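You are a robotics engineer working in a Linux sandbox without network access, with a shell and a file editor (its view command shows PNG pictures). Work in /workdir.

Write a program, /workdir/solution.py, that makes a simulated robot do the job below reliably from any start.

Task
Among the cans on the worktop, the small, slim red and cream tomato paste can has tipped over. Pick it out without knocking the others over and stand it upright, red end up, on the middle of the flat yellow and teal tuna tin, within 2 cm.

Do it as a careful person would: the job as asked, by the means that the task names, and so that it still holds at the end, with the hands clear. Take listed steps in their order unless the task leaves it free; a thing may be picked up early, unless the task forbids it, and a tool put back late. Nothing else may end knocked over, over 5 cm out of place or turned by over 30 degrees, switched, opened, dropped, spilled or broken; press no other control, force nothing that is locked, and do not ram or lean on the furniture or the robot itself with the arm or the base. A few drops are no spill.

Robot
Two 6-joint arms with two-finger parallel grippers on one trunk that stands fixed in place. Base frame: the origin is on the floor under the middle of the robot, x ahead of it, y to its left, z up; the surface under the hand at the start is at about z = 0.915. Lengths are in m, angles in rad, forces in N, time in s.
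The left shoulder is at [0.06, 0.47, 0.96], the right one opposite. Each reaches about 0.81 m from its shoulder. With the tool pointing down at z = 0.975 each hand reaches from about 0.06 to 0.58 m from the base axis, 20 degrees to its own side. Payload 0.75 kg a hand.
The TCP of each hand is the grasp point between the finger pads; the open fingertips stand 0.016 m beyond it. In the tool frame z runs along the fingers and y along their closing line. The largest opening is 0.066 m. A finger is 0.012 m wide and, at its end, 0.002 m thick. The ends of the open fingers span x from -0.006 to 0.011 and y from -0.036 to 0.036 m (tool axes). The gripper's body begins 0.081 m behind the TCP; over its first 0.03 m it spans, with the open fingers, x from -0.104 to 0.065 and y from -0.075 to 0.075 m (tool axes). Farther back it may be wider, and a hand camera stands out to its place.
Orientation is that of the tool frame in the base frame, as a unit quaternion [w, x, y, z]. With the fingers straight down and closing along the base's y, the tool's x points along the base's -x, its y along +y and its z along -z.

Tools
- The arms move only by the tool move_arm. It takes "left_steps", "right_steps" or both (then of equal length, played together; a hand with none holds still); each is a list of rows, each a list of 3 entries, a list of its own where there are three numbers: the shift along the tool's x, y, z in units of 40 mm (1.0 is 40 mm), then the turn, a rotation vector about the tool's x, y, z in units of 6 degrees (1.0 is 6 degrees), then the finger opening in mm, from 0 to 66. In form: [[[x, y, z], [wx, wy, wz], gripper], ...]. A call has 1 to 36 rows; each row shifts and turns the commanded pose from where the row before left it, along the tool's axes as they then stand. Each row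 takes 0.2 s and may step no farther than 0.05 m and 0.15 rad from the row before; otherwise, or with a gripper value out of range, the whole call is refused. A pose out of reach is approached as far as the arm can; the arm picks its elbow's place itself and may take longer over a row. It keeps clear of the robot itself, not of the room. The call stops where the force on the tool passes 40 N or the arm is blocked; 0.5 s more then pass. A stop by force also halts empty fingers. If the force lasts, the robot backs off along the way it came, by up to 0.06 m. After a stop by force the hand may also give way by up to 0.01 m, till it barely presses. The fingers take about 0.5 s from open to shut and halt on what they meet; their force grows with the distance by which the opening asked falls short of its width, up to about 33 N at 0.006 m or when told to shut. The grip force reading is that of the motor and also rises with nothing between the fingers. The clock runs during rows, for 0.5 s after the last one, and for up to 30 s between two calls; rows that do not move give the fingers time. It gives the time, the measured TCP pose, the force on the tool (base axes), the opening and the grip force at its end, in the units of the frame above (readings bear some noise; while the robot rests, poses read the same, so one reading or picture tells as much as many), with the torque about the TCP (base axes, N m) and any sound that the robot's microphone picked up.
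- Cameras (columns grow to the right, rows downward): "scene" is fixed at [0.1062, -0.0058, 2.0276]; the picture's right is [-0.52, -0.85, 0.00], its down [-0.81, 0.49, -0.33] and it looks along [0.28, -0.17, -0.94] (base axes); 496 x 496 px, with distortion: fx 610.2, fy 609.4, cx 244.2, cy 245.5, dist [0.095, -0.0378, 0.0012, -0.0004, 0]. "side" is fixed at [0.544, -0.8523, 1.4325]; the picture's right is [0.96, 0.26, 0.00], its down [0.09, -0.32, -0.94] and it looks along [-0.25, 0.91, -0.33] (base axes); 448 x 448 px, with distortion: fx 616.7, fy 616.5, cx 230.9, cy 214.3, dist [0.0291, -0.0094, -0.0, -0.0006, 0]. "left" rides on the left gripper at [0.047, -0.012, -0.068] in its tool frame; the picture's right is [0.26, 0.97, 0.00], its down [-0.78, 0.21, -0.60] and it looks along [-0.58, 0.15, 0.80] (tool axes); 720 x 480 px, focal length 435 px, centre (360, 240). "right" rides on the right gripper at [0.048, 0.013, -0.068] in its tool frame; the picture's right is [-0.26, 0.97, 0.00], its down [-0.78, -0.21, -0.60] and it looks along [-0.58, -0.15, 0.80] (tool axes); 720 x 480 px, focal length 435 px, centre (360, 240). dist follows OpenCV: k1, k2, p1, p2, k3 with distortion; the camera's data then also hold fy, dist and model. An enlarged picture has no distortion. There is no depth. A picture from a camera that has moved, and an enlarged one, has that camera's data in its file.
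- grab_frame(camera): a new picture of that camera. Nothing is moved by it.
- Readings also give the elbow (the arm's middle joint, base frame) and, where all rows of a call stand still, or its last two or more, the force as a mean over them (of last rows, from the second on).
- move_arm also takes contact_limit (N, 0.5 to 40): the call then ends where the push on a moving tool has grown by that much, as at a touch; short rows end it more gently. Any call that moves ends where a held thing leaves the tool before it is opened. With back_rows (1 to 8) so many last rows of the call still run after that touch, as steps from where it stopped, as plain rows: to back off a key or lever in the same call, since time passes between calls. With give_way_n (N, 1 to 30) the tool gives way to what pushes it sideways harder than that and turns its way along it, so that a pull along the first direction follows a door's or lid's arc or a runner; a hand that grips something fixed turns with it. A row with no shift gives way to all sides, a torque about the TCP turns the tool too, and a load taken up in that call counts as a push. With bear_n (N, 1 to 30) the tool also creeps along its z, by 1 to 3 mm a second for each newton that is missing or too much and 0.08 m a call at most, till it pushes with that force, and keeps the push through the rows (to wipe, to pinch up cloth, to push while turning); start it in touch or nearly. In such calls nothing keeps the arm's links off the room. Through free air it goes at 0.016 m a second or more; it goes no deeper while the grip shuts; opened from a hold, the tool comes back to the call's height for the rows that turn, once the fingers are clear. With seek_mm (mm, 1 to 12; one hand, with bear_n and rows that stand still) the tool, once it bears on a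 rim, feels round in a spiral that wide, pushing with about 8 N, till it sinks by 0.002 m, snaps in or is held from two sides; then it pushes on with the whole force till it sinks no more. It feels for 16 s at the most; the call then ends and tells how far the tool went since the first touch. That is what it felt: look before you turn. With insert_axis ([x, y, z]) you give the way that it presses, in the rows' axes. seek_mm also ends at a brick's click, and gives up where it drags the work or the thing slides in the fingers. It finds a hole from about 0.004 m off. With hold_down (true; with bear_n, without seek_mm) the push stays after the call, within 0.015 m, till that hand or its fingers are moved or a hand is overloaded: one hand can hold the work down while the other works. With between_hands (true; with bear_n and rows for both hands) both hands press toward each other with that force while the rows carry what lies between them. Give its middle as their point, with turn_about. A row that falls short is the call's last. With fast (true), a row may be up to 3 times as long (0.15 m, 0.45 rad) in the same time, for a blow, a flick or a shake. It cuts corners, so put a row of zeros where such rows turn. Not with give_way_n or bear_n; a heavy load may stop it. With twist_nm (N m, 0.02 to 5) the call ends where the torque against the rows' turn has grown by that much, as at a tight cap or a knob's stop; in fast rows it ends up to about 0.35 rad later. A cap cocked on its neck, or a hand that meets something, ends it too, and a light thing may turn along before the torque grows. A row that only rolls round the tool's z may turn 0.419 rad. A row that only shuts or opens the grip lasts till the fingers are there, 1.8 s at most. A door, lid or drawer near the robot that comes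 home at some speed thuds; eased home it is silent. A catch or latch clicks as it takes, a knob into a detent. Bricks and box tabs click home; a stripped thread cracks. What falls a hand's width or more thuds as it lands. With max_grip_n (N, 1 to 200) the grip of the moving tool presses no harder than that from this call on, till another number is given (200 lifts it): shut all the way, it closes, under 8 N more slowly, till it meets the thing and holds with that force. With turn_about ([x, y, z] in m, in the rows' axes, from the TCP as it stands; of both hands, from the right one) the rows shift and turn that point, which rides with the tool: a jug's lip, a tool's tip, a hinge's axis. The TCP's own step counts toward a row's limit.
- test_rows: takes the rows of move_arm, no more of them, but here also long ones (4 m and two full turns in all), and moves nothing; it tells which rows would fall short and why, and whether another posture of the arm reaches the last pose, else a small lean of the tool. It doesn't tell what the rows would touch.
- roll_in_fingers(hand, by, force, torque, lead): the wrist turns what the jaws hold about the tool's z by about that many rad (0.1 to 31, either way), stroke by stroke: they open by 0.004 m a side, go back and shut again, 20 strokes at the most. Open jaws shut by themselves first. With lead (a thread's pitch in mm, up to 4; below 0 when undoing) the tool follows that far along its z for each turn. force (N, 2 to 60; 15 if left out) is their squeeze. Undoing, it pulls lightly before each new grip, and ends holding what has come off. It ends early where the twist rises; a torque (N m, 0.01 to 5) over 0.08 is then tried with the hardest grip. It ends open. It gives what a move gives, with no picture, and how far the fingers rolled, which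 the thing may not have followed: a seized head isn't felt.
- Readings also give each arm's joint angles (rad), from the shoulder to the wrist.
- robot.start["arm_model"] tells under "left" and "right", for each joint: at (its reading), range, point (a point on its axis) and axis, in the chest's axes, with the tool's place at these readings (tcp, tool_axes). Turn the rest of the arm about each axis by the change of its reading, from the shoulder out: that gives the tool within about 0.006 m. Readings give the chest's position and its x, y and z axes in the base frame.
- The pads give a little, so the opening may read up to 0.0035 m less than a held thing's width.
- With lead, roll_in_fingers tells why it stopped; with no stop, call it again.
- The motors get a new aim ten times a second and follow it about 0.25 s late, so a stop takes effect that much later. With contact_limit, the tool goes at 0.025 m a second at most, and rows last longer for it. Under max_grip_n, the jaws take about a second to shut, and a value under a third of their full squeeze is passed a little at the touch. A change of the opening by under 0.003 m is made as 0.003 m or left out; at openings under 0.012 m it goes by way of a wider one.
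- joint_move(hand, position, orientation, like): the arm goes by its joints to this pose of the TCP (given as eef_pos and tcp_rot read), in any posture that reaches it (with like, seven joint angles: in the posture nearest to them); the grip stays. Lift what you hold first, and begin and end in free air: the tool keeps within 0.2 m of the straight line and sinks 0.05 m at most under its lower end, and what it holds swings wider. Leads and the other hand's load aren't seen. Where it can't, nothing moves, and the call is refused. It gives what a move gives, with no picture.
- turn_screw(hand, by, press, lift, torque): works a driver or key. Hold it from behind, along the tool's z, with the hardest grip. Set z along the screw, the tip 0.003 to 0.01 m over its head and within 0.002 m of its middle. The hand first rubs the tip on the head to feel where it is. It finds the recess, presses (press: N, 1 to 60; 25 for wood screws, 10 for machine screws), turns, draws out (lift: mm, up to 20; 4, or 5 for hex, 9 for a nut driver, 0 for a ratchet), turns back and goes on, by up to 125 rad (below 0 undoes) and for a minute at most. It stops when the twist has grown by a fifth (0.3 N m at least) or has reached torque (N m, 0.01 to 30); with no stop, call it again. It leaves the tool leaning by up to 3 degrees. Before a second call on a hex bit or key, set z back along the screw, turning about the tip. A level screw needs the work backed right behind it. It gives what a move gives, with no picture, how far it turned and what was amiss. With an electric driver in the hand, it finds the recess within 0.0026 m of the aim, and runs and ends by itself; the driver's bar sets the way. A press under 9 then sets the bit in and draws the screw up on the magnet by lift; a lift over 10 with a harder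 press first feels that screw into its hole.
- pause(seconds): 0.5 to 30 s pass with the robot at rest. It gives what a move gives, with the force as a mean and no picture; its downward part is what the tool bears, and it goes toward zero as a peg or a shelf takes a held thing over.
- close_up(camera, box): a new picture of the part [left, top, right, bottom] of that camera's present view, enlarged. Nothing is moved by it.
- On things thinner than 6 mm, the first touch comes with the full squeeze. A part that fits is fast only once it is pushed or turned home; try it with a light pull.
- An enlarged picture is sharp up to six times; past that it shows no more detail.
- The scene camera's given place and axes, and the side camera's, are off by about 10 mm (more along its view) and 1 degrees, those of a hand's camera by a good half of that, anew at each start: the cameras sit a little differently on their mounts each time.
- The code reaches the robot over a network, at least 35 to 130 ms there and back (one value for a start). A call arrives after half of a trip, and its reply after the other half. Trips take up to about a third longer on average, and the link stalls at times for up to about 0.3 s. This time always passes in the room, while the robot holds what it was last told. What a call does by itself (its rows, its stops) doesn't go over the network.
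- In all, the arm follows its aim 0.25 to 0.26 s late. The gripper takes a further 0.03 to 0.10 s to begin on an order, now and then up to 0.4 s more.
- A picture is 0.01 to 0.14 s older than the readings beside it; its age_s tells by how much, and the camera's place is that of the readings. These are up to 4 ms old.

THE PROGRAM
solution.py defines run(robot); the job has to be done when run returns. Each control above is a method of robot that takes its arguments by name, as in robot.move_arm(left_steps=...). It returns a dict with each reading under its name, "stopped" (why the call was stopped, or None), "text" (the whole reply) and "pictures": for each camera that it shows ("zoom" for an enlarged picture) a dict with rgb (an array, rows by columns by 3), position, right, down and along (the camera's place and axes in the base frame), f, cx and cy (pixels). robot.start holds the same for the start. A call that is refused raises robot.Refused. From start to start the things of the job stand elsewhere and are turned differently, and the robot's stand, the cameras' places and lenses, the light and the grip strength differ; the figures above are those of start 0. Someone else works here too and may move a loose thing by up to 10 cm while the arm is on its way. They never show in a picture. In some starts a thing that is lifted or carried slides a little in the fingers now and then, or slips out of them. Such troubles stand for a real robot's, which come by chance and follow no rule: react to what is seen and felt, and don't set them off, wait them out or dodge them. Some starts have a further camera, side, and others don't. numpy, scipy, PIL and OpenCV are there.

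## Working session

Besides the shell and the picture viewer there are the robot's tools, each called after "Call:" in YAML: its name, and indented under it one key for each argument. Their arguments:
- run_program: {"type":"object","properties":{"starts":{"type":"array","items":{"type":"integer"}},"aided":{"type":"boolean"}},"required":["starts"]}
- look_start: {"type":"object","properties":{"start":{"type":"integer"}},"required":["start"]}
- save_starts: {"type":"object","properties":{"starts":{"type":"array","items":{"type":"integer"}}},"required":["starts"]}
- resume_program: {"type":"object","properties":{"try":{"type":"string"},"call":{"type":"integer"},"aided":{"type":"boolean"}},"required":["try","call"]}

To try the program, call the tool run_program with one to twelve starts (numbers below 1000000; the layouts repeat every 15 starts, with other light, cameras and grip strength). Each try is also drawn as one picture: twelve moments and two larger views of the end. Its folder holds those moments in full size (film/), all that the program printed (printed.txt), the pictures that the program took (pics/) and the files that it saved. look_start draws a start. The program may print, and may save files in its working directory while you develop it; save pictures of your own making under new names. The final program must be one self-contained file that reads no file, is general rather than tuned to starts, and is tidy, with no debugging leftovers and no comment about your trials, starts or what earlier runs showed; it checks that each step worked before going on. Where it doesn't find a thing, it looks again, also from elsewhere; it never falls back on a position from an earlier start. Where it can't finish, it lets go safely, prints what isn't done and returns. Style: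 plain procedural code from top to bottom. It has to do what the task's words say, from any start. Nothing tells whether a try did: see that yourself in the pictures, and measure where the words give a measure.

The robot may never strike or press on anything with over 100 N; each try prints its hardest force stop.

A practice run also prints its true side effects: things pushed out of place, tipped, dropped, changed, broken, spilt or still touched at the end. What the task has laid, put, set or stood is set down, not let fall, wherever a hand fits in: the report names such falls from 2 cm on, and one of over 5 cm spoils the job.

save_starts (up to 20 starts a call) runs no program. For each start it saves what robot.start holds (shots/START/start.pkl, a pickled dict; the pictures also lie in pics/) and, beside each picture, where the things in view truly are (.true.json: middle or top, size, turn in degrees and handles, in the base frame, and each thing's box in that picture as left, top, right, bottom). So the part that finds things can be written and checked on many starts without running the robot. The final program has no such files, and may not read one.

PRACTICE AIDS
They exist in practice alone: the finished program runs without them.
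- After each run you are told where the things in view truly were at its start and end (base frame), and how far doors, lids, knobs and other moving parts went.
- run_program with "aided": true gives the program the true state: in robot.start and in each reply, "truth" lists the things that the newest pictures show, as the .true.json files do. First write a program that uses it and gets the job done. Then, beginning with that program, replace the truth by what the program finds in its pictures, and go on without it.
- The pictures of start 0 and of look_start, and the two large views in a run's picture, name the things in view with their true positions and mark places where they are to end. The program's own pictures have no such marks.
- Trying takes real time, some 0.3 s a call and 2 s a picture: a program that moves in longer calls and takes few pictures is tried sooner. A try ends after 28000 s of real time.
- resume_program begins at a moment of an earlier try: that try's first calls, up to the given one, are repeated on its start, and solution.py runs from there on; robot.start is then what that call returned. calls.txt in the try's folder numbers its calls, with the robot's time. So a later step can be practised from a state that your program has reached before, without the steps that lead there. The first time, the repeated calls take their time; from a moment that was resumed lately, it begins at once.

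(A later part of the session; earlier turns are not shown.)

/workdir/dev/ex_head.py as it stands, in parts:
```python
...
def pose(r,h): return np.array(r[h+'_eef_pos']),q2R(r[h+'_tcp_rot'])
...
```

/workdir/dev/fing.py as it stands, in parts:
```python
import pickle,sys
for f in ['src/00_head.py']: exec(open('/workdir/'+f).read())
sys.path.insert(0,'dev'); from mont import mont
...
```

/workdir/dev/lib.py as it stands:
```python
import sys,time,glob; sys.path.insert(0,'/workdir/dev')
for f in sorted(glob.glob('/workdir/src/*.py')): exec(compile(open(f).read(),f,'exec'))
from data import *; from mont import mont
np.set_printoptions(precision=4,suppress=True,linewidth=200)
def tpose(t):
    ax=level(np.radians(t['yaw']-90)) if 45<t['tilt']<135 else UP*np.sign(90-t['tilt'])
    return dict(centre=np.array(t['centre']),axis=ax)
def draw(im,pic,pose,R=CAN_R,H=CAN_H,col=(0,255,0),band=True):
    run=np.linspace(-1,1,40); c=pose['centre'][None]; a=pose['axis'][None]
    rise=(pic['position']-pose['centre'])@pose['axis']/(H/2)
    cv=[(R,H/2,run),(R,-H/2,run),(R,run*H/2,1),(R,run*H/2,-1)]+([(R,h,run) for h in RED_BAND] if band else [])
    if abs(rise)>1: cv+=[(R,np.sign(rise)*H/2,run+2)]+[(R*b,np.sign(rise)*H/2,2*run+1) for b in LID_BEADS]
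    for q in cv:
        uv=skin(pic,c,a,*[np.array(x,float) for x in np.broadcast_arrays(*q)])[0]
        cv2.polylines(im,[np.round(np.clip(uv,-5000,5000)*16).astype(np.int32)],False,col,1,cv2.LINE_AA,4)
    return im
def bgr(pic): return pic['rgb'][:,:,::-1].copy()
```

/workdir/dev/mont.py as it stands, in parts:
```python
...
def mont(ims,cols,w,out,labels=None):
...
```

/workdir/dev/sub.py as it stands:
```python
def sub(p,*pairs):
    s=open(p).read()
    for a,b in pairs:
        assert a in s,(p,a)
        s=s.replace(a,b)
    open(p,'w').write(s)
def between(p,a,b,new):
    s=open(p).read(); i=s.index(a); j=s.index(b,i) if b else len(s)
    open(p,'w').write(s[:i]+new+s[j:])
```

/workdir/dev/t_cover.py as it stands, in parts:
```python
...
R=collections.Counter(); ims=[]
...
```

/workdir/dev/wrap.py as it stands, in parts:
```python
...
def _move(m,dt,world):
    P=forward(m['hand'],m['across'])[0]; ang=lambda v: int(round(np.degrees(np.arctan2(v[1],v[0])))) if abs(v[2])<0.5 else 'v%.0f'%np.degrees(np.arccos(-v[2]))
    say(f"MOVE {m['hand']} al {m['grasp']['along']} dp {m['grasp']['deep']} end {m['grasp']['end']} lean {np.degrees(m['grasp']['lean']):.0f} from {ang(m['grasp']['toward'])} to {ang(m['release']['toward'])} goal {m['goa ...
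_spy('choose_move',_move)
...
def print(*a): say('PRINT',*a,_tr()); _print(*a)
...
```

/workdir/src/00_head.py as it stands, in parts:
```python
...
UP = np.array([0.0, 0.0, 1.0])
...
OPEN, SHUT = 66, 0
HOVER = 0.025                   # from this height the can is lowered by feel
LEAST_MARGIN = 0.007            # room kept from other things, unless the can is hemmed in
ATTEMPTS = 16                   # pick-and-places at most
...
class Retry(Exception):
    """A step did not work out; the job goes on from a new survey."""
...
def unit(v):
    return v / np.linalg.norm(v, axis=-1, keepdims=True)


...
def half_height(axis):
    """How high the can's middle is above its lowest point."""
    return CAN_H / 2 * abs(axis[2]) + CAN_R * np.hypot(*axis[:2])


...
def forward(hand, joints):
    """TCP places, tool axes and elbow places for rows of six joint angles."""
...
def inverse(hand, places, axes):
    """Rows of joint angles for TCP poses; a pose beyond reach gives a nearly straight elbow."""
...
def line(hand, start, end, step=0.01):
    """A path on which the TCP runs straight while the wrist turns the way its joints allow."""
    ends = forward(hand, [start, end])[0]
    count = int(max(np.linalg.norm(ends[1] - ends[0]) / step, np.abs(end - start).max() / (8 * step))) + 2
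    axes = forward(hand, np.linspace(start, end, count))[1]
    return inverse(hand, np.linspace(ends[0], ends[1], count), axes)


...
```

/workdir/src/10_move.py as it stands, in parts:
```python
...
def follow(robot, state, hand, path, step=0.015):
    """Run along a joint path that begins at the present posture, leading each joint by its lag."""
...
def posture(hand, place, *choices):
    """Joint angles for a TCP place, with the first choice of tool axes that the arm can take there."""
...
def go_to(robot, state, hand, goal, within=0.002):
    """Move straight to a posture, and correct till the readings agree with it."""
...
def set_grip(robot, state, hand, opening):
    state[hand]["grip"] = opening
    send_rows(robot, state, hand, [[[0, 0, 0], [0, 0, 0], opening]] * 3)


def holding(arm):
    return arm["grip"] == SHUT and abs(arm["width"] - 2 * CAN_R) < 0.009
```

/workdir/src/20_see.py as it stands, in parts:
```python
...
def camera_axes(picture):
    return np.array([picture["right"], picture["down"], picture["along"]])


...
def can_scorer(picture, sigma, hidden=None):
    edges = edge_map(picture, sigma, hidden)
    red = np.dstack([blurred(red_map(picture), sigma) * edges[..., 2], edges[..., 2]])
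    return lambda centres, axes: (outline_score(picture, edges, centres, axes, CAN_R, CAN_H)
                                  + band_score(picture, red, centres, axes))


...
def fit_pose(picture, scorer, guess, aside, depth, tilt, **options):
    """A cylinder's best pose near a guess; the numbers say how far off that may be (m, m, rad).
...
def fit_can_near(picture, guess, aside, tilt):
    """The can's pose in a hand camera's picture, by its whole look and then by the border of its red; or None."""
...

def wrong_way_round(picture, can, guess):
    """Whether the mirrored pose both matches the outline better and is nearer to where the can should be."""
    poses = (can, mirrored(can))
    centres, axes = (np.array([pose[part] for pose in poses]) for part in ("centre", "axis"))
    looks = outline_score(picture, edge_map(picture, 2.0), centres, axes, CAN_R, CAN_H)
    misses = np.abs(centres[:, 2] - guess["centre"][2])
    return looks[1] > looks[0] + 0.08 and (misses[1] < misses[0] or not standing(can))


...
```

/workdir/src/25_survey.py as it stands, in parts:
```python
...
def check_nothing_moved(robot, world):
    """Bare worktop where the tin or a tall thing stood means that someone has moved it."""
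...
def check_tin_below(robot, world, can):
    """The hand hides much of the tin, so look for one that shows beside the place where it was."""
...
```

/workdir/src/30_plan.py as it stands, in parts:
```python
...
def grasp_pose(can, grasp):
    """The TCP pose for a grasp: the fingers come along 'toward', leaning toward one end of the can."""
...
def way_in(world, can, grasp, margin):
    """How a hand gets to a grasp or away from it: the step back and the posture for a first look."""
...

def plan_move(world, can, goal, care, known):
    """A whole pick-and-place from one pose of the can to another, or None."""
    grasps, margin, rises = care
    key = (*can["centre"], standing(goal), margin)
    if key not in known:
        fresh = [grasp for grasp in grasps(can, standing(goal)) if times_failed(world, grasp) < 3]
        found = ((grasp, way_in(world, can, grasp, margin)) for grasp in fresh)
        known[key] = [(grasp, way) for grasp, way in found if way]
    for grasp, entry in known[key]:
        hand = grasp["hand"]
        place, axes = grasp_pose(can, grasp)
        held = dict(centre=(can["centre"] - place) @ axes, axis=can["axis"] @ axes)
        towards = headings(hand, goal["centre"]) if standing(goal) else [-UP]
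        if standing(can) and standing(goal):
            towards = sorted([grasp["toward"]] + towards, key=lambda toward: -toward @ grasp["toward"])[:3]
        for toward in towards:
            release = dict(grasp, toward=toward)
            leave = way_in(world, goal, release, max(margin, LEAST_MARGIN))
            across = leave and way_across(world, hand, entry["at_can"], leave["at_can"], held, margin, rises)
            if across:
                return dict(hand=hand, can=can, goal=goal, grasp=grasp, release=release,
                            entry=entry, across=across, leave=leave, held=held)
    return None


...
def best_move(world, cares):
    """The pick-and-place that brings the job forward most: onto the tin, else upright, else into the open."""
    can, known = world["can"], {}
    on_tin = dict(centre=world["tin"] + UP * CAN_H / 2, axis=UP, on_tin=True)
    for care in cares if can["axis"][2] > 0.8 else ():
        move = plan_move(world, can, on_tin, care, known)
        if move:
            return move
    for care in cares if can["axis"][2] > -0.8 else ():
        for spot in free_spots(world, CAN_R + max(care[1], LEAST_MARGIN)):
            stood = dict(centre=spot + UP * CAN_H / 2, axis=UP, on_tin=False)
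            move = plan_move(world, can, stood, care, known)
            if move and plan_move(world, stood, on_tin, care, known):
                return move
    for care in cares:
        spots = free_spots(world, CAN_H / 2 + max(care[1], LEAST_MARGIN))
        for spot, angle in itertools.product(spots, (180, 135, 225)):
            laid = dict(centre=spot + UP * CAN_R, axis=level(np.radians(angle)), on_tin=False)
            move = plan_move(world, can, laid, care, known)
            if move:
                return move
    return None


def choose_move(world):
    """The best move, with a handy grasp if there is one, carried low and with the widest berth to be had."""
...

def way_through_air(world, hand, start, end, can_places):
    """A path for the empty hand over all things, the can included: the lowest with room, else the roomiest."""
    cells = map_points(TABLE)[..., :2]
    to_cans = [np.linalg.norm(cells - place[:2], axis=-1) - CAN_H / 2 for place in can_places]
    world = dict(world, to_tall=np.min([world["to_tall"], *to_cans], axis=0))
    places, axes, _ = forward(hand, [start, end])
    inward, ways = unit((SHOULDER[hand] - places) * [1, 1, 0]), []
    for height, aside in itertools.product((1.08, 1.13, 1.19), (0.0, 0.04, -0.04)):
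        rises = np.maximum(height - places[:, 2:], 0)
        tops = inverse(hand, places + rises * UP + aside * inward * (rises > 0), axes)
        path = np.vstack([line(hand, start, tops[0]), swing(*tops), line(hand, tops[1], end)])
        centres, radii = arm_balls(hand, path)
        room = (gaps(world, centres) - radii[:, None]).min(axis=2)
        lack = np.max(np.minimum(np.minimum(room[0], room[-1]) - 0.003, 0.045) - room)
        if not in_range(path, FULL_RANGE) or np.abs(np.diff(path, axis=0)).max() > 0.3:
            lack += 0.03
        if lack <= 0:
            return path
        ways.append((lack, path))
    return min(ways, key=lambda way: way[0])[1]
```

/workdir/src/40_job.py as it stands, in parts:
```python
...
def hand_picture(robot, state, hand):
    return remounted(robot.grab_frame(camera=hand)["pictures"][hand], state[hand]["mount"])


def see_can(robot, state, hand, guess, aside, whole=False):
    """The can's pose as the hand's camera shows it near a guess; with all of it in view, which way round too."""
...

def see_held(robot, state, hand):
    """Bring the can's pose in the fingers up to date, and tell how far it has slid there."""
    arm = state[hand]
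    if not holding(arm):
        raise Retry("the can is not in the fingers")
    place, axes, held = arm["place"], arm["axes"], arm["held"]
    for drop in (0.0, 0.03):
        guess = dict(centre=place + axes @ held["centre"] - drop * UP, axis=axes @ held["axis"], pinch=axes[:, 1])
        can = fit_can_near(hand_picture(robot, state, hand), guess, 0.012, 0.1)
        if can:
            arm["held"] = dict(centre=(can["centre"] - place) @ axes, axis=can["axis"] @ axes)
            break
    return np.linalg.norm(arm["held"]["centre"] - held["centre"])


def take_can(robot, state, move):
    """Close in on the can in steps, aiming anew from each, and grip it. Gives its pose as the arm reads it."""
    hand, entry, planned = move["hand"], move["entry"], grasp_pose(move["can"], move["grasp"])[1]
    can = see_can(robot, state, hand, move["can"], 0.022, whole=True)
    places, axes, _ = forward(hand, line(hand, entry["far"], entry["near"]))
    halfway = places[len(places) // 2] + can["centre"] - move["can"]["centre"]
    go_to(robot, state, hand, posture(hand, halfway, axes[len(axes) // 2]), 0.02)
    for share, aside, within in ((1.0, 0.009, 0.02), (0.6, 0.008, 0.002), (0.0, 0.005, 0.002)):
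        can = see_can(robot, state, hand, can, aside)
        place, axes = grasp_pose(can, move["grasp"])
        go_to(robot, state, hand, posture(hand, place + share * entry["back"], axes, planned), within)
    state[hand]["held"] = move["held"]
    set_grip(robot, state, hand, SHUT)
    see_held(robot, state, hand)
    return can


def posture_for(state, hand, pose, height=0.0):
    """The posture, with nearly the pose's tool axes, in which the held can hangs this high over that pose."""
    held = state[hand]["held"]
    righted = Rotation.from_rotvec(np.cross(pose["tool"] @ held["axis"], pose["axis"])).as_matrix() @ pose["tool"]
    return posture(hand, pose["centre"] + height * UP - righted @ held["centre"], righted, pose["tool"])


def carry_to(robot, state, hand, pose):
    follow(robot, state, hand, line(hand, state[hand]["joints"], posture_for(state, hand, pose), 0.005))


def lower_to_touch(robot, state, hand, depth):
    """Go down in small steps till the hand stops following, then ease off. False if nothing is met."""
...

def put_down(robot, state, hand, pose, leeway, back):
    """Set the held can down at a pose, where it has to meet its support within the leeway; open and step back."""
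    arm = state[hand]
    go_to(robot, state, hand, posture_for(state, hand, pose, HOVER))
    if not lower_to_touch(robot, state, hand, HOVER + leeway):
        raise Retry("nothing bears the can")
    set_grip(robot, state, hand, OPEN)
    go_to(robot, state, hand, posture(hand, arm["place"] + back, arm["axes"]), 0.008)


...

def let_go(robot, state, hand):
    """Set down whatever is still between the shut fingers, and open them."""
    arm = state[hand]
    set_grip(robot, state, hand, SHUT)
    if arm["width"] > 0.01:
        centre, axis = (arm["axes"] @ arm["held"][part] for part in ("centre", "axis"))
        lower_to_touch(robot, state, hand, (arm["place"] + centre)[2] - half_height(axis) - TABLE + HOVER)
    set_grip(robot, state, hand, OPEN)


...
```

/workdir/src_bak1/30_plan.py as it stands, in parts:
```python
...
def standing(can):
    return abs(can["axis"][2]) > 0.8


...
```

View /workdir/pics/m.png

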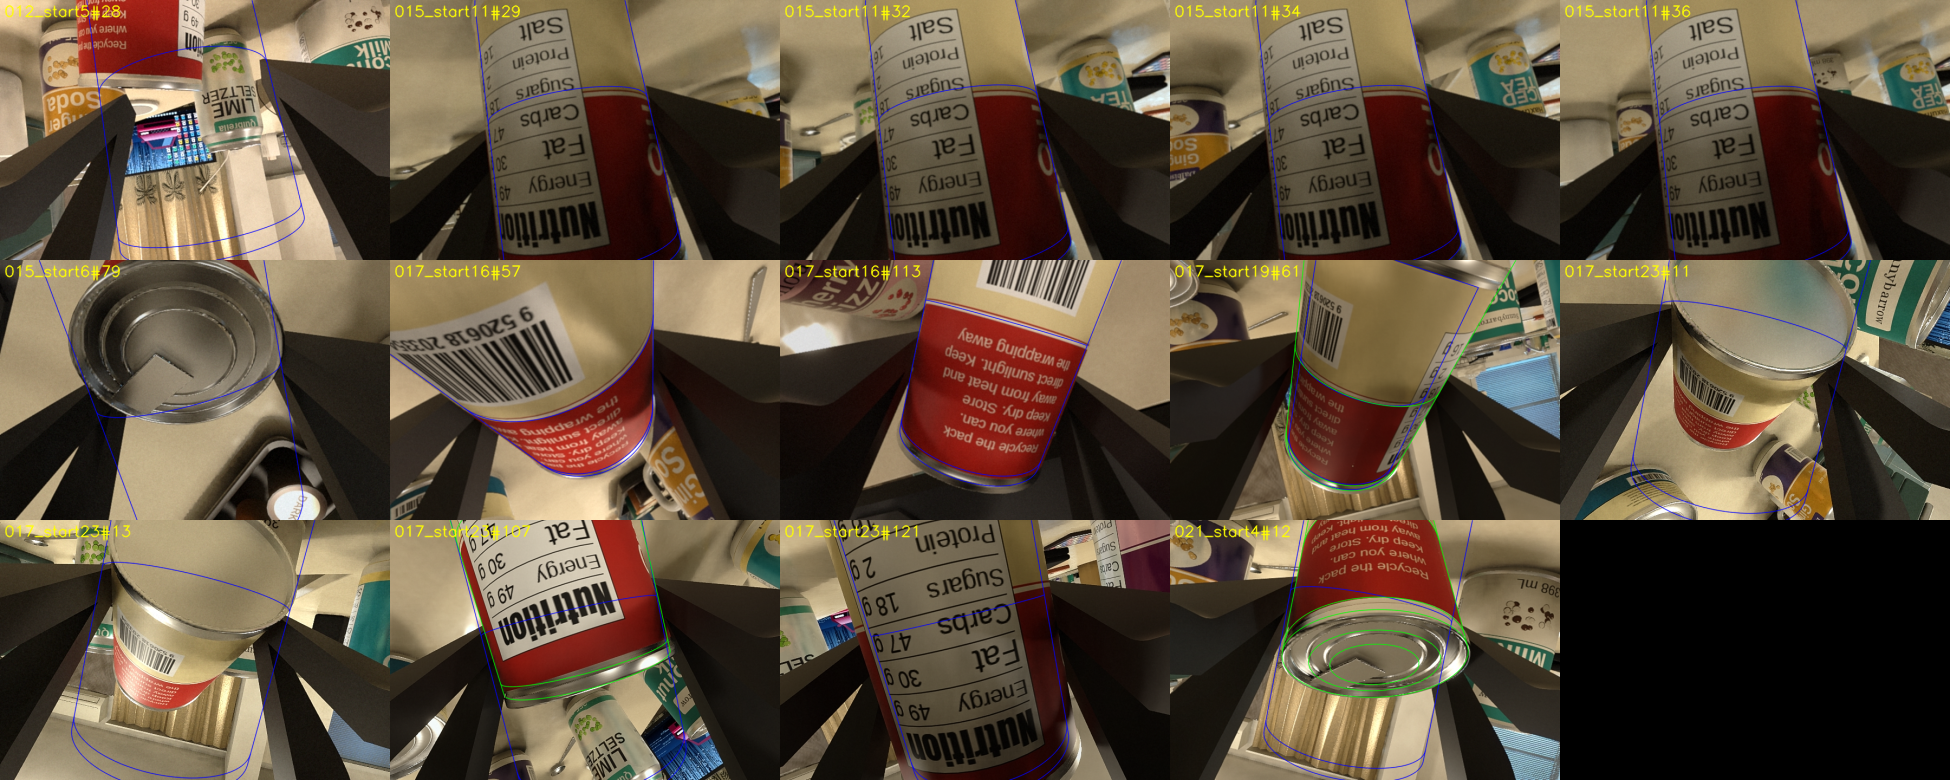

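```bash
cd /workdir && cat > dev/t_held.py <<'EOF'
exec(open('/workdir/dev/lib.py').read())
import pickle
D=pickle.load(open('dev/held.pkl','rb'))
Ct={'left':np.array([[0.26,0.97,0],[-0.78,0.21,-0.60],[-0.58,0.15,0.80]]),'right':np.array([[-0.26,0.97,0],[-0.78,-0.21,-0.60],[-0.58,-0.15,0.80]])}
def tool(d):
    p=d['pic']; T=Rotation.from_matrix(camera_axes(p).T@Ct[d['hand']]).as_matrix()
    return p['position']-T@np.array([0.0475,-0.0125 if d['hand']=='left' else 0.0125,-0.068]),T
def search(picture,place,guess,sigma=8,n=3):
    score=can_scorer(picture,sigma)
    along,deep=(part.reshape(-1,1) for part in np.meshgrid(np.arange(-0.044,0.045,0.004),np.arange(-0.02,0.021,0.004)))
    poses=[]
    for angle in np.radians(np.arange(-96,97,8)):
        axis=Rotation.from_rotvec(angle*guess['pinch']).apply(guess['axis'])
        centres=place+along*axis+deep*np.cross(axis,guess['pinch'])
        s=score(centres,axis[None]); poses.append(dict(guess,centre=centres[np.argmax(s)],axis=axis,score=s.max()))
    poses.sort(key=lambda p:-p['score'])
    return max((fit_pose(picture,can_scorer,p,0.005,0.005,0.07) for p in poses[:n]),key=lambda p:p['score'])
if __name__=='__main__':
    S=[d for i,d in enumerate(D) if d['pose'] is None or d['pose']['axis']@d['guess']['axis']<0.985 or np.linalg.norm(d['pose']['centre']-d['guess']['centre'])>0.012 or i%6==0]
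    ims=[];lab=[];ok=[]
    for d in S:
        t=time.time(); place,T=tool(d); r=search(d['pic'],place,d['guess']); ref=d['pose'] or d['guess']
        loc=fit_pose(d['pic'],can_scorer,d['guess'],0.005,0.005,0.05)
        dc=np.linalg.norm(r['centre']-ref['centre'])*1000; da=np.degrees(np.arccos(min(1,r['axis']@ref['axis'])))
        if d['pose'] is None or dc>8 or da>7 or loc['score']<r['score']-0.15:
            print(d['name'],d['pose'] is None,'glob %.2f loc %.2f dc %.0f da %.0f t %.1f'%(r['score'],loc['score'],dc,da,time.time()-t))
            im=bgr(d['pic']); draw(im,d['pic'],loc,col=(255,0,0)); draw(im,d['pic'],r); ims.append(im); lab.append(d['name'])
        else: ok.append((r['score'],dc,da))
    ok=np.array(ok); print(len(ok),np.percentile(ok,[0,5,50,95,100],axis=0).round(2))
    mont(ims[:20],5,390,'pics/m.png',lab[:20])
EOF
python3 dev/t_held.py
```

```text
012_start0#29 False glob 1.18 loc 1.92 dc 7 da 16 t 1.7
012_start5#28 True glob 1.10 loc 0.40 dc 40 da 70 t 1.8
013_start0#53 False glob 1.13 loc 2.04 dc 9 da 21 t 1.7
015_start11#29 True glob 1.34 loc 1.35 dc 38 da 72 t 1.8
015_start11#32 True glob 1.38 loc 1.32 dc 38 da 72 t 1.8
015_start11#34 True glob 1.39 loc 1.39 dc 38 da 105 t 1.9
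015_start11#36 True glob 1.34 loc 1.35 dc 38 da 103 t 1.9
015_start12#13 False glob 1.65 loc 1.78 dc 8 da 1 t 1.8
015_start14#13 False glob 1.94 loc 1.59 dc 0 da 0 t 1.8
015_start6#79 True glob 0.65 loc 0.28 dc 39 da 60 t 1.8
015_start7#25 False glob 0.98 loc 1.76 dc 9 da 5 t 1.7
015_start7#47 False glob 0.95 loc 2.01 dc 21 da 1 t 1.7
016_start12#109 False glob 1.02 loc 1.56 dc 8 da 18 t 1.6
016_start12#133 False glob 1.14 loc 1.71 dc 9 da 20 t 1.6
016_start21#40 False glob 1.27 loc 1.93 dc 10 da 0 t 1.6
016_start21#55 False glob 1.26 loc 1.93 dc 14 da 2 t 1.6
016_start21#87 False glob 1.28 loc 1.96 dc 11 da 1 t 1.7
016_start21#102 False glob 1.42 loc 1.99 dc 10 da 0 t 1.7
016_start25#13 False glob 1.17 loc 1.81 dc 15 da 0 t 1.6
017_start16#57 True glob 0.91 loc 1.60 dc 27 da 9 t 1.9
017_start16#73 False glob 1.37 loc 1.94 dc 10 da 1 t 2.0
017_start16#88 False glob 1.35 loc 1.91 dc 9 da 0 t 2.0
017_start16#113 True glob 1.00 loc 1.92 dc 17 da 37 t 2.0
017_start19#63 False glob 1.31 loc 1.56 dc 14 da 1 t 2.0
017_start23#11 True glob 0.79 loc 0.38 dc 56 da 54 t 2.0
017_start23#13 True glob 0.61 loc 0.40 dc 39 da 57 t 2.0
017_start23#107 False glob 1.73 loc 0.97 dc 40 da 95 t 1.9
017_start23#121 True glob 0.96 loc 1.16 dc 38 da 1 t 2.0
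017_start28#36 False glob 0.86 loc 1.21 dc 36 da 22 t 2.0
017_start28#51 False glob 1.46 loc 1.35 dc 43 da 45 t 2.2
017_start28#76 False glob 1.17 loc 1.40 dc 34 da 11 t 2.2
017_start28#91 False glob 1.05 loc 1.29 dc 67 da 4 t 2.1
017_start28#115 False glob 1.10 loc 1.53 dc 47 da 103 t 2.1
021_start20#40 False glob 0.87 loc 1.97 dc 13 da 1 t 2.2
021_start38#11 False glob 1.38 loc 1.56 dc 13 da 6 t 2.1
021_start4#12 False glob 1.21 loc 0.38 dc 1 da 5 t 2.1
70 [[1.06 0.1  0.07]
 [1.24 0.14 0.25]
 [1.72 1.14 0.91]
 [1.97 7.12 3.43]
 [2.08 7.91 5.91]]
```

View /workdir/pics/m.png

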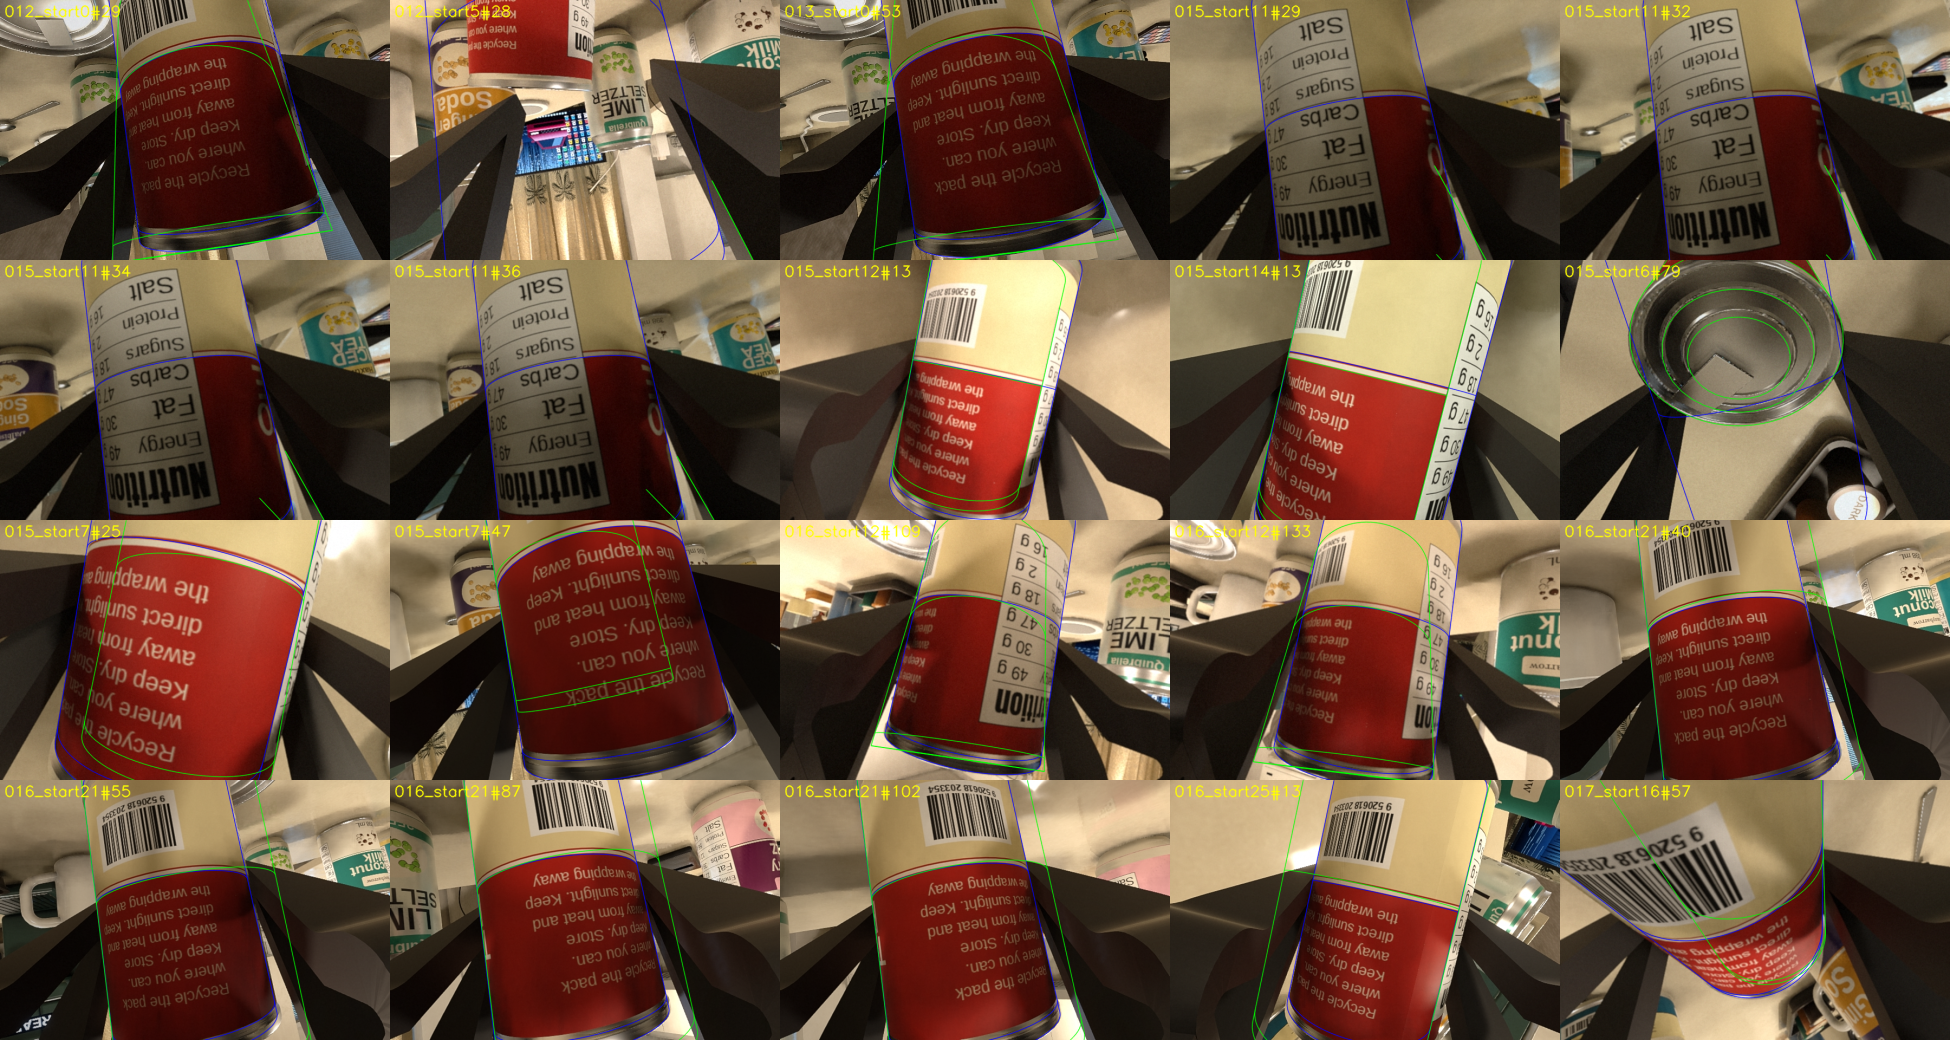

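```bash
cd /workdir && python3 - <<'EOF'
exec(open('dev/sub.py').read())
sub('src/20_see.py',('''def wrong_way_round(''','''def fit_can_held(picture, guess, grip):
    """The can's pose between the fingers: near the guess, else wherever it has slid and turned about the grip."""
    can = fit_can_near(picture, guess, 0.012, 0.1)
    if can or fit_pose(picture, can_scorer, guess, 0.005, 0.005, 0.05)["score"] > 0.8:
        return can or guess
    score, pinch, poses = can_scorer(picture, 8), guess["pinch"], []
    along, deep = np.mgrid[-0.044:0.045:0.004, -0.02:0.021:0.004].reshape(2, -1, 1)
    for angle in np.arange(-96, 97, 8):
        axis = Rotation.from_rotvec(angle * pinch, degrees=True).apply(guess["axis"])
        offsets = along * axis + deep * np.cross(axis, pinch) + ((guess["centre"] - grip) @ pinch) * pinch
        centres = grip + offsets[offsets @ picture["along"] > -0.012]
        scores = score(centres, axis[None])
        poses.append(dict(guess, centre=centres[np.argmax(scores)], axis=axis, score=scores.max()))
    likeliest = sorted(poses, key=lambda pose: pose["score"])[-4:]
    return max((fit_pose(picture, can_scorer, pose, 0.005, 0.005, 0.07) for pose in likeliest),
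               key=lambda pose: pose["score"])


def wrong_way_round('''))
EOF
cat > dev/t_held2.py <<'EOF'
exec(open('/workdir/dev/t_held.py').read().split('def search')[0])
rng=np.random.default_rng(1)
S=[d for i,d in enumerate(D) if d['pose'] is None or d['pose']['axis']@d['guess']['axis']<0.985 or np.linalg.norm(d['pose']['centre']-d['guess']['centre'])>0.012]
ims=[];lab=[]
for d in S:
    place,T=tool(d); r=fit_can_held(d['pic'],d['guess'],place)
    im=bgr(d['pic']); draw(im,d['pic'],r); ims.append(im); lab.append(d['name']+' %.2f'%r.get('score',0))
mont(ims[:20],5,390,'pics/m.png',lab[:20])
res=[]
for d in [d for d in D[::9] if d['pose']]:
    place,T=tool(d); ref=d['pose']; ang=rng.choice([-1,1])*rng.uniform(15,70); R=Rotation.from_rotvec(ang*d['guess']['pinch'],degrees=True)
    g=dict(d['guess'],centre=place+R.apply(ref['centre']-place)+rng.uniform(-0.015,0.015)*R.apply(ref['axis']),axis=R.apply(ref['axis']))
    r=fit_can_held(d['pic'],g,place)
    dc=np.linalg.norm(r['centre']-ref['centre'])*1000; da=np.degrees(np.arccos(min(1,r['axis']@ref['axis']))); res.append((dc,da))
    if dc>10 or da>8: print(d['name'],'%.0f'%ang,'%.2f'%r.get('score',0),'%.0f %.0f'%(dc,da))
print(len(res),np.percentile(res,[50,90,100],axis=0).round(1))
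EOF
python3 dev/t_held2.py
```

```text
012_start5#42 45 0.00 8 45
015_start12#40 69 1.42 32 172
015_start12#84 -45 0.00 9 45
015_start14#29 -62 0.00 8 62
015_start6#102 43 0.00 16 43
016_start12#62 -62 0.00 5 62
016_start12#160 -55 0.00 3 55
016_start21#59 -59 0.00 14 59
017_start16#10 -60 0.00 15 60
017_start19#63 39 0.00 8 39
017_start19#99 50 0.00 5 50
017_start28#36 -52 0.00 13 52
019_start26#52 -58 0.00 3 58
62 [[  0.7   0.5]
 [  8.4  54.3]
 [ 32.4 172. ]]
```

View /workdir/pics/m.png

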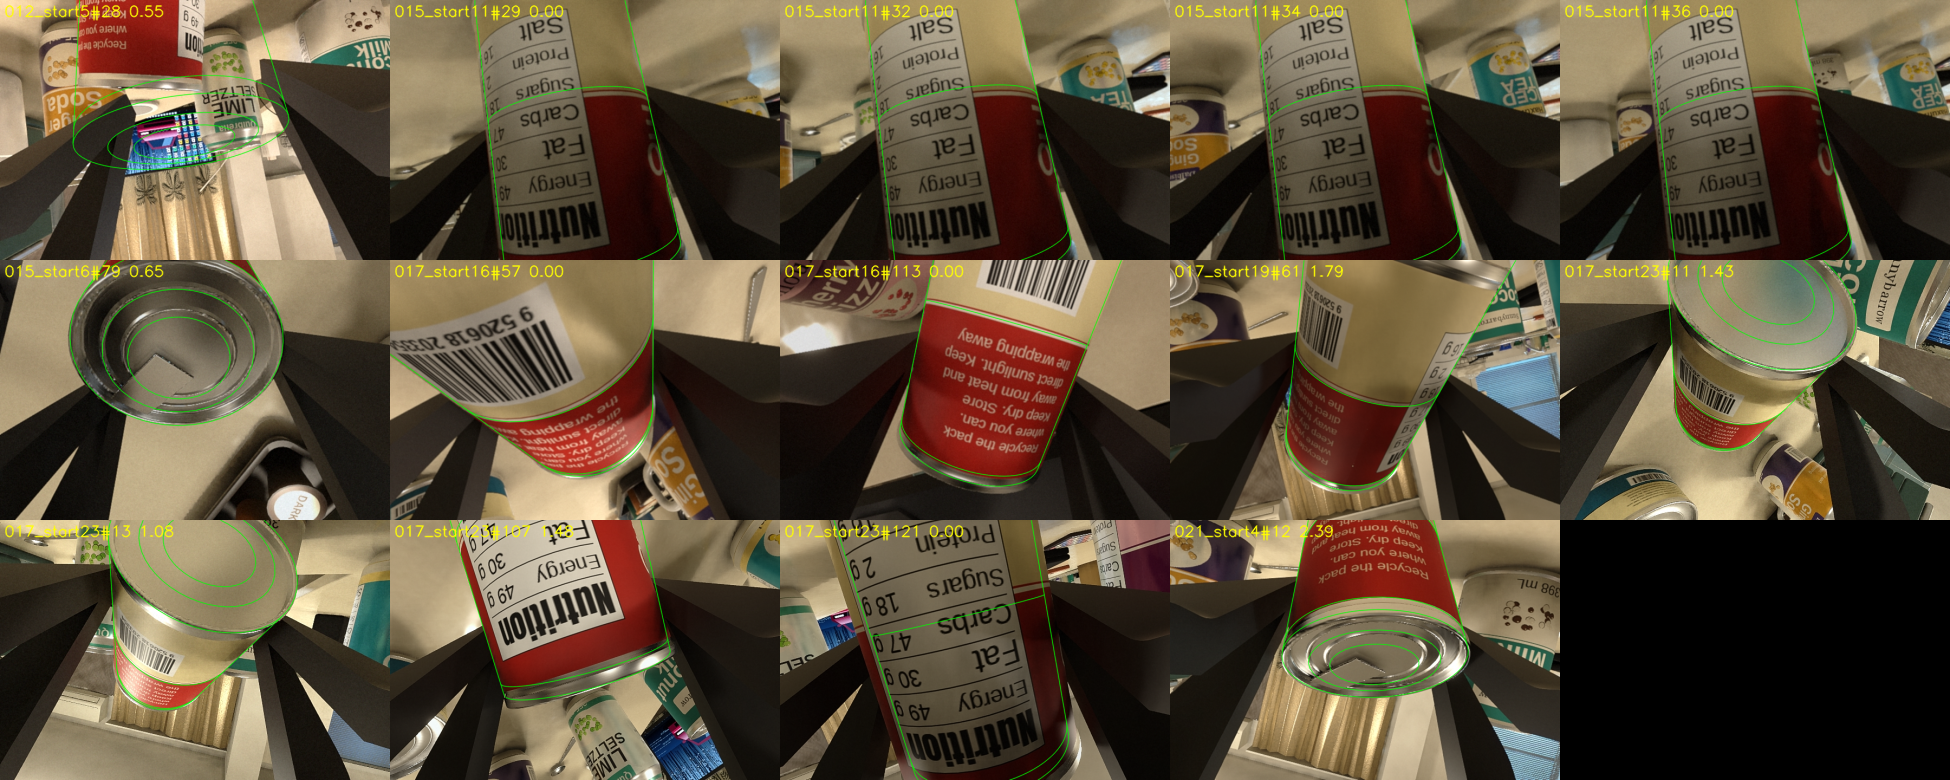

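```bash
cd /workdir && python3 - <<'EOF'
exec(open('dev/sub.py').read())
sub('src/20_see.py',('''    if can or fit_pose(picture, can_scorer, guess, 0.005, 0.005, 0.05)["score"] > 0.8:
        return can or guess
''','''    can = can or fit_pose(picture, can_scorer, guess, 0.005, 0.005, 0.05)    # the label may show little red
    if can["score"] > 0.8 and can["axis"] @ guess["axis"] > np.cos(MOST_TILT):
        return can
'''),
('''    return max((fit_pose(picture, can_scorer, pose, 0.005, 0.005, 0.07) for pose in likeliest),
''','''    likeliest.append(dict(guess, centre=can["centre"], axis=can["axis"]))
    return max((fit_pose(picture, can_scorer, pose, 0.005, 0.005, 0.07) for pose in likeliest),
'''))
sub('src/00_head.py',('''LEAST_MARGIN = 0.007 ''','''MOST_TILT = 0.17                # how far the can may turn in the fingers before a plan no longer holds (rad)
LEAST_MARGIN = 0.007 '''))
EOF
python3 dev/t_held2.py
```

```text
015_start12#40 69 1.42 32 172
015_start14#29 -62 0.82 22 63
016_start12#62 -62 0.80 17 59
016_start21#59 -59 0.86 29 59
017_start16#10 -60 0.80 18 52
017_start28#36 -52 0.97 27 45
62 [[  1.1   0.7]
 [  3.1   4.6]
 [ 32.4 172. ]]
```

View /workdir/pics/m.png

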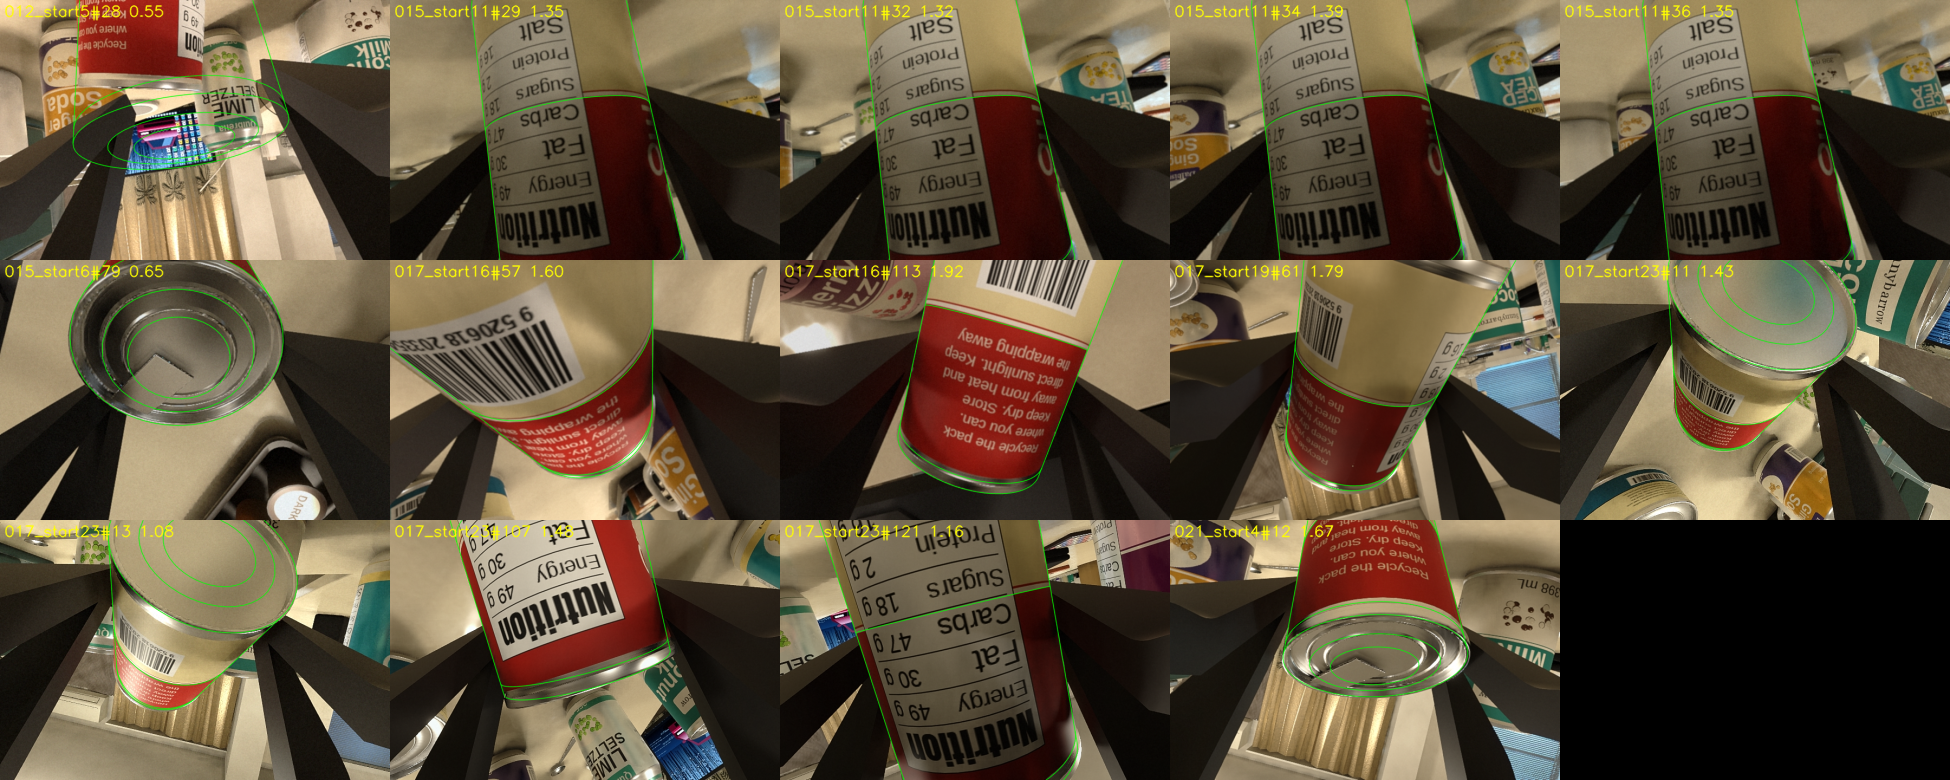

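```bash
cd /workdir && python3 - <<'EOF'
exec(open('dev/sub.py').read())
sub('src/20_see.py',('if can["score"] > 0.8 and can["axis"] @ guess','if can["score"] > 1.0 and can["axis"] @ guess'))
p='src/30_plan.py'
sub(p,('''def plan_move(world, can, goal, care, known):
    """A whole pick-and-place from one pose of the can to another, or None."""
    grasps, margin, rises = care
    key = (*can["centre"], standing(goal), margin)
    if key not in known:
''','''def plan_move(world, can, goal, care, known):
    """A whole pick-and-place from one pose of the can to another, or None. A held can keeps its grasp."""
    grasps, margin, rises = care
    key = (*can["centre"], standing(goal), margin)
    if "grasp" in can:
        known[key] = [(can["grasp"], dict(at_can=inverse(can["grasp"]["hand"], *grasp_pose(can, can["grasp"]))[0]))]
    elif key not in known:
'''),
('''    for care in cares if can["axis"][2] > 0.8 else ():
''','''    for care in cares if can["axis"][2] > 0.8 and "grasp" not in can else ():
'''),
('''def way_through_air(''','''def plan_anew(world, move, station, held):
    """The best way to set the can down on the worktop, after it has turned in the fingers at a station."""
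    axes = station["tool"]
    offset, axis = -axes @ (held["centre"] * [1, 0, 1]), axes @ unit(held["axis"] * [1, 0, 1])
    end = move["grasp"]["end"] * axis
    lean = np.arctan2(-end @ axes[:, 2], -end @ axes[:, 0])
    toward = np.cos(lean) * axes[:, 2] - np.sin(lean) * axes[:, 0]
    grasp = dict(move["grasp"], toward=toward, lean=lean, along=offset @ end, deep=offset @ toward)
    return choose_move(dict(world, can=dict(centre=station["planned"] - offset, axis=axis, grasp=grasp)))


def way_through_air('''))
p='src/40_job.py'
between(p,'''    place, axes, held = arm["place"], arm["axes"], arm["held"]
''','''def take_can(''','''    place, axes, held = arm["place"], arm["axes"], arm["held"]
    guess = dict(centre=place + axes @ held["centre"], axis=axes @ held["axis"], pinch=axes[:, 1])
    can = fit_can_held(hand_picture(robot, state, hand), guess, place)
    arm["held"] = dict(centre=(can["centre"] - place) @ axes, axis=can["axis"] @ axes)
    return np.linalg.norm(can["centre"] - guess["centre"])


''')
sub(p,('''    see_held(robot, state, hand)
    return can
''','''    see_held(robot, state, hand)
    return dict(can, tool=state[hand]["axes"], shift=can["centre"] - move["can"]["centre"], was=move["can"]["axis"])
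'''))
between(p,'def posture_for(','def carry_to(','''def posture_for(state, hand, pose, height=0.0):
    """The posture, with nearly the pose's tool axes, in which the held can hangs this high over that pose."""
    held, tool = state[hand]["held"], pose["tool"]
    tilt = np.cross(tool @ held["axis"], pose["axis"])
    righted = Rotation.from_rotvec(tilt * MOST_TILT / max(np.linalg.norm(tilt), MOST_TILT)).as_matrix() @ tool
    height += half_height(righted @ held["axis"]) - half_height(pose["axis"])
    return posture(hand, pose["centre"] + height * UP - righted @ held["centre"], righted, tool)


''')
between(p,'def put_down(','def let_go(','''def touch_down(robot, state, hand, pose, leeway):
    """Lower the held can to a pose, where it has to meet its support within the leeway."""
    go_to(robot, state, hand, posture_for(state, hand, pose, HOVER))
    if not lower_to_touch(robot, state, hand, HOVER + leeway):
        raise Retry("nothing bears the can")


def release(robot, state, hand, back):
    set_grip(robot, state, hand, OPEN)
    go_to(robot, state, hand, posture(hand, state[hand]["place"] + back, state[hand]["axes"]), 0.008)


def stations(move, origin, tool):
    """The can's poses on its way, as the arm will read them: lifted, halfway, over the goal and at the goal.

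    The fixed cameras and the arm's readings disagree by about the same shift and tilt all along the way.
    """
    hand, held, (_, lifted, over, down) = move["hand"], move["held"], move["across"]
    across, poses = line(hand, lifted, over), []
    for place, axes, _ in zip(*forward(hand, [lifted, across[int(0.45 * len(across))], over, down])):
        axis = origin["axis"] if axes @ held["axis"] @ origin["was"] > 0.999 else axes @ held["axis"]
        centre = place + origin["shift"] + axes @ held["centre"]
        poses.append(dict(centre=centre, axis=axis, tool=axes if poses else tool, planned=place))
    return poses


def deliver(robot, state, world, move, origin, passed):
    """Carry the can by a move's stations till it rests at the goal. False if it turns in the fingers before."""
    hand, arm, on_tin = move["hand"], state[move["hand"]], move["goal"]["on_tin"]
    *way, goal = stations(move, origin, arm["axes"])
    for station in way:
        carry_to(robot, state, hand, station)
        passed.append(station)
        slid = see_held(robot, state, hand)
        if arm["held"]["axis"] @ move["held"]["axis"] < np.cos(1.3 * MOST_TILT):
            return False
        if slid > 0.012 and len(passed) == 1:
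            raise Retry("the can has slid in the fingers")
        if slid > 0.005:
            carry_to(robot, state, hand, station)
    if on_tin:
        check_tin_below(robot, world, dict(way[-1], centre=way[-1]["centre"] - origin["shift"]))
    touch_down(robot, state, hand, goal, 0.014 if on_tin else 0.03)
    see_held(robot, state, hand)
    if arm["axes"] @ arm["held"]["axis"] @ goal["axis"] < np.cos(1.5 * MOST_TILT):
        carry_to(robot, state, hand, way[-1])
        return False
    return True


def move_can(robot, state, world, move):
    """One pick-and-place. If the grip or the goal turns out not to be as it should, the can is put back."""
    hand, arm, entry = move["hand"], state[move["hand"]], move["entry"]
    state["can_trust"] = 0.0
    follow(robot, state, hand, way_through_air(world, hand, arm["joints"], entry["far"], [move["can"]["centre"]]), 0.03)
    check_nothing_moved(robot, world)
    origin, passed = take_can(robot, state, move), []
    try:
        check_nothing_moved(robot, world)
        while not deliver(robot, state, world, move, origin, passed):
            if len(passed) > 8:
                raise Retry("the can keeps turning in the fingers")
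            move = plan_anew(world, move, passed[-1], arm["held"])
    except Retry:
        if holding(arm):
            for station in passed[::-1]:
                carry_to(robot, state, hand, station)
                see_held(robot, state, hand)
            touch_down(robot, state, hand, origin, 0.03)
            release(robot, state, hand, entry["back"])
        raise
    release(robot, state, hand, move["leave"]["back"])
    state.update(can_at=move["goal"]["centre"], red_end=UP)
    far, axes, _ = forward(hand, move["leave"]["far"])
    follow(robot, state, hand, line(hand, arm["joints"], posture(hand, far[0] + origin["shift"], axes[0])))
    see_can(robot, state, hand, dict(move["goal"], centre=move["goal"]["centre"] + origin["shift"]), 0.015, whole=True)
    state["can_trust"] = 0.35


''')
sub('src/30_plan.py',('            release = dict(grasp, toward=toward)\n            leave = way_in(world, goal, release, max','            leave = way_in(world, goal, dict(grasp, toward=toward), max'),
('''                return dict(hand=hand, can=can, goal=goal, grasp=grasp, release=release,
                            entry=entry, across=across, leave=leave, held=held)''','''                return dict(hand=hand, can=can, goal=goal, grasp=grasp, held=held,
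                            entry=entry, across=across, leave=leave)'''))
sub('dev/wrap.py',("to {ang(m['release']['toward'])}","to {ang(forward(m['hand'],m['across'][-1])[1][0][:,2]*[1,1,0]+1e-9)}"))
EOF
awk 'length>120{print FILENAME": "FNR}' src/*.py; cat dev/t_rand.py | head -40; cat dev/scatter.py
```

```text
exec(open('/workdir/dev/lib.py').read())
import pickle,collections
W,C=pickle.load(open('/tmp/rand.pkl','rb')); part=int(sys.argv[1]); res=collections.Counter()
for i,(n,can) in list(enumerate(C))[part::2]:
    w=dict(W[n],can=can,failed=[])
    if len(sys.argv)>2 and any(way_in(w,can,g,0.007) for g in handy_grasps(can,True)+handy_grasps(can,False)): continue
    t=time.process_time()
    try: m=choose_move(w); r='tin' if m['goal']['on_tin'] else 'stand' if standing(m['goal']) else 'lay'
    except Retry: r='NONE'
    t=time.process_time()-t; st=standing(can); res[('up' if st else 'lie',r)]+=1
    if r=='NONE' or t>10: print(i,n,r,'%.1fs'%t,can['centre'].round(3),'up' if st else int(np.degrees(np.arctan2(*can['axis'][1::-1]))),flush=True)
print(res)


# ======== dev: scatter the can, then recover
ATTEMPTS=30
_cm=choose_move; _oc=off_centre; _k=[0,True]; _rs=np.random.default_rng(); _K=4
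def off_centre(w): return np.inf if _k[0]<_K else _oc(w)
def _scatter(w):
    now=w['can']; fall=None
    for _ in range(400):
        c=np.array([_rs.uniform(0.3,0.55),_rs.uniform(-0.25,0.2),0]); st=_rs.random()<0.35
        ax=UP if st else level(_rs.uniform(0,7)); c[2]=TABLE+half_height(ax); pts=c+np.outer([-1,0,1],ax*[1,1,0])*0.03
        if not(lookup(w['to_things'],pts).min()>0.04 and lookup(w['to_edge'],c)>0.09 and np.linalg.norm((pts-w['tin'])[:,:2],axis=1).min()>TIN_R+0.04): continue
        g=dict(centre=c,axis=ax,on_tin=False)
        hard=not any(way_in(w,g,x,0.007) for x in handy_grasps(g,True)+handy_grasps(g,False))
        if fall and not hard: continue
        m=plan_move(w,g,now,(all_grasps,0.007,(0.028,0.045,0.065,0.10,0.16)),{})
        if not m: continue
        m=dict(m,can=now,goal=g,grasp=m['release'],release=m['grasp'],entry=m['leave'],leave=m['entry'],across=m['across'][::-1],hard=hard)
        if hard or _rs.random()<0.3: return m
        fall=m
    return fall
def choose_move(w):
    if _k[0]<_K and not _k[1]:
        m=_scatter(w)
        if m:
            _k[0]+=1; _k[1]=True; g=m['grasp']
            say('PRINT scatter',m['hand'],m['goal']['centre'].round(3),m['goal']['axis'].round(2),'hard' if m['hard'] else '','lean %.0f along %.3f'%(np.degrees(g['lean']),g['along'])); return m
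    _k[1]=False
    return _cm(w)
```

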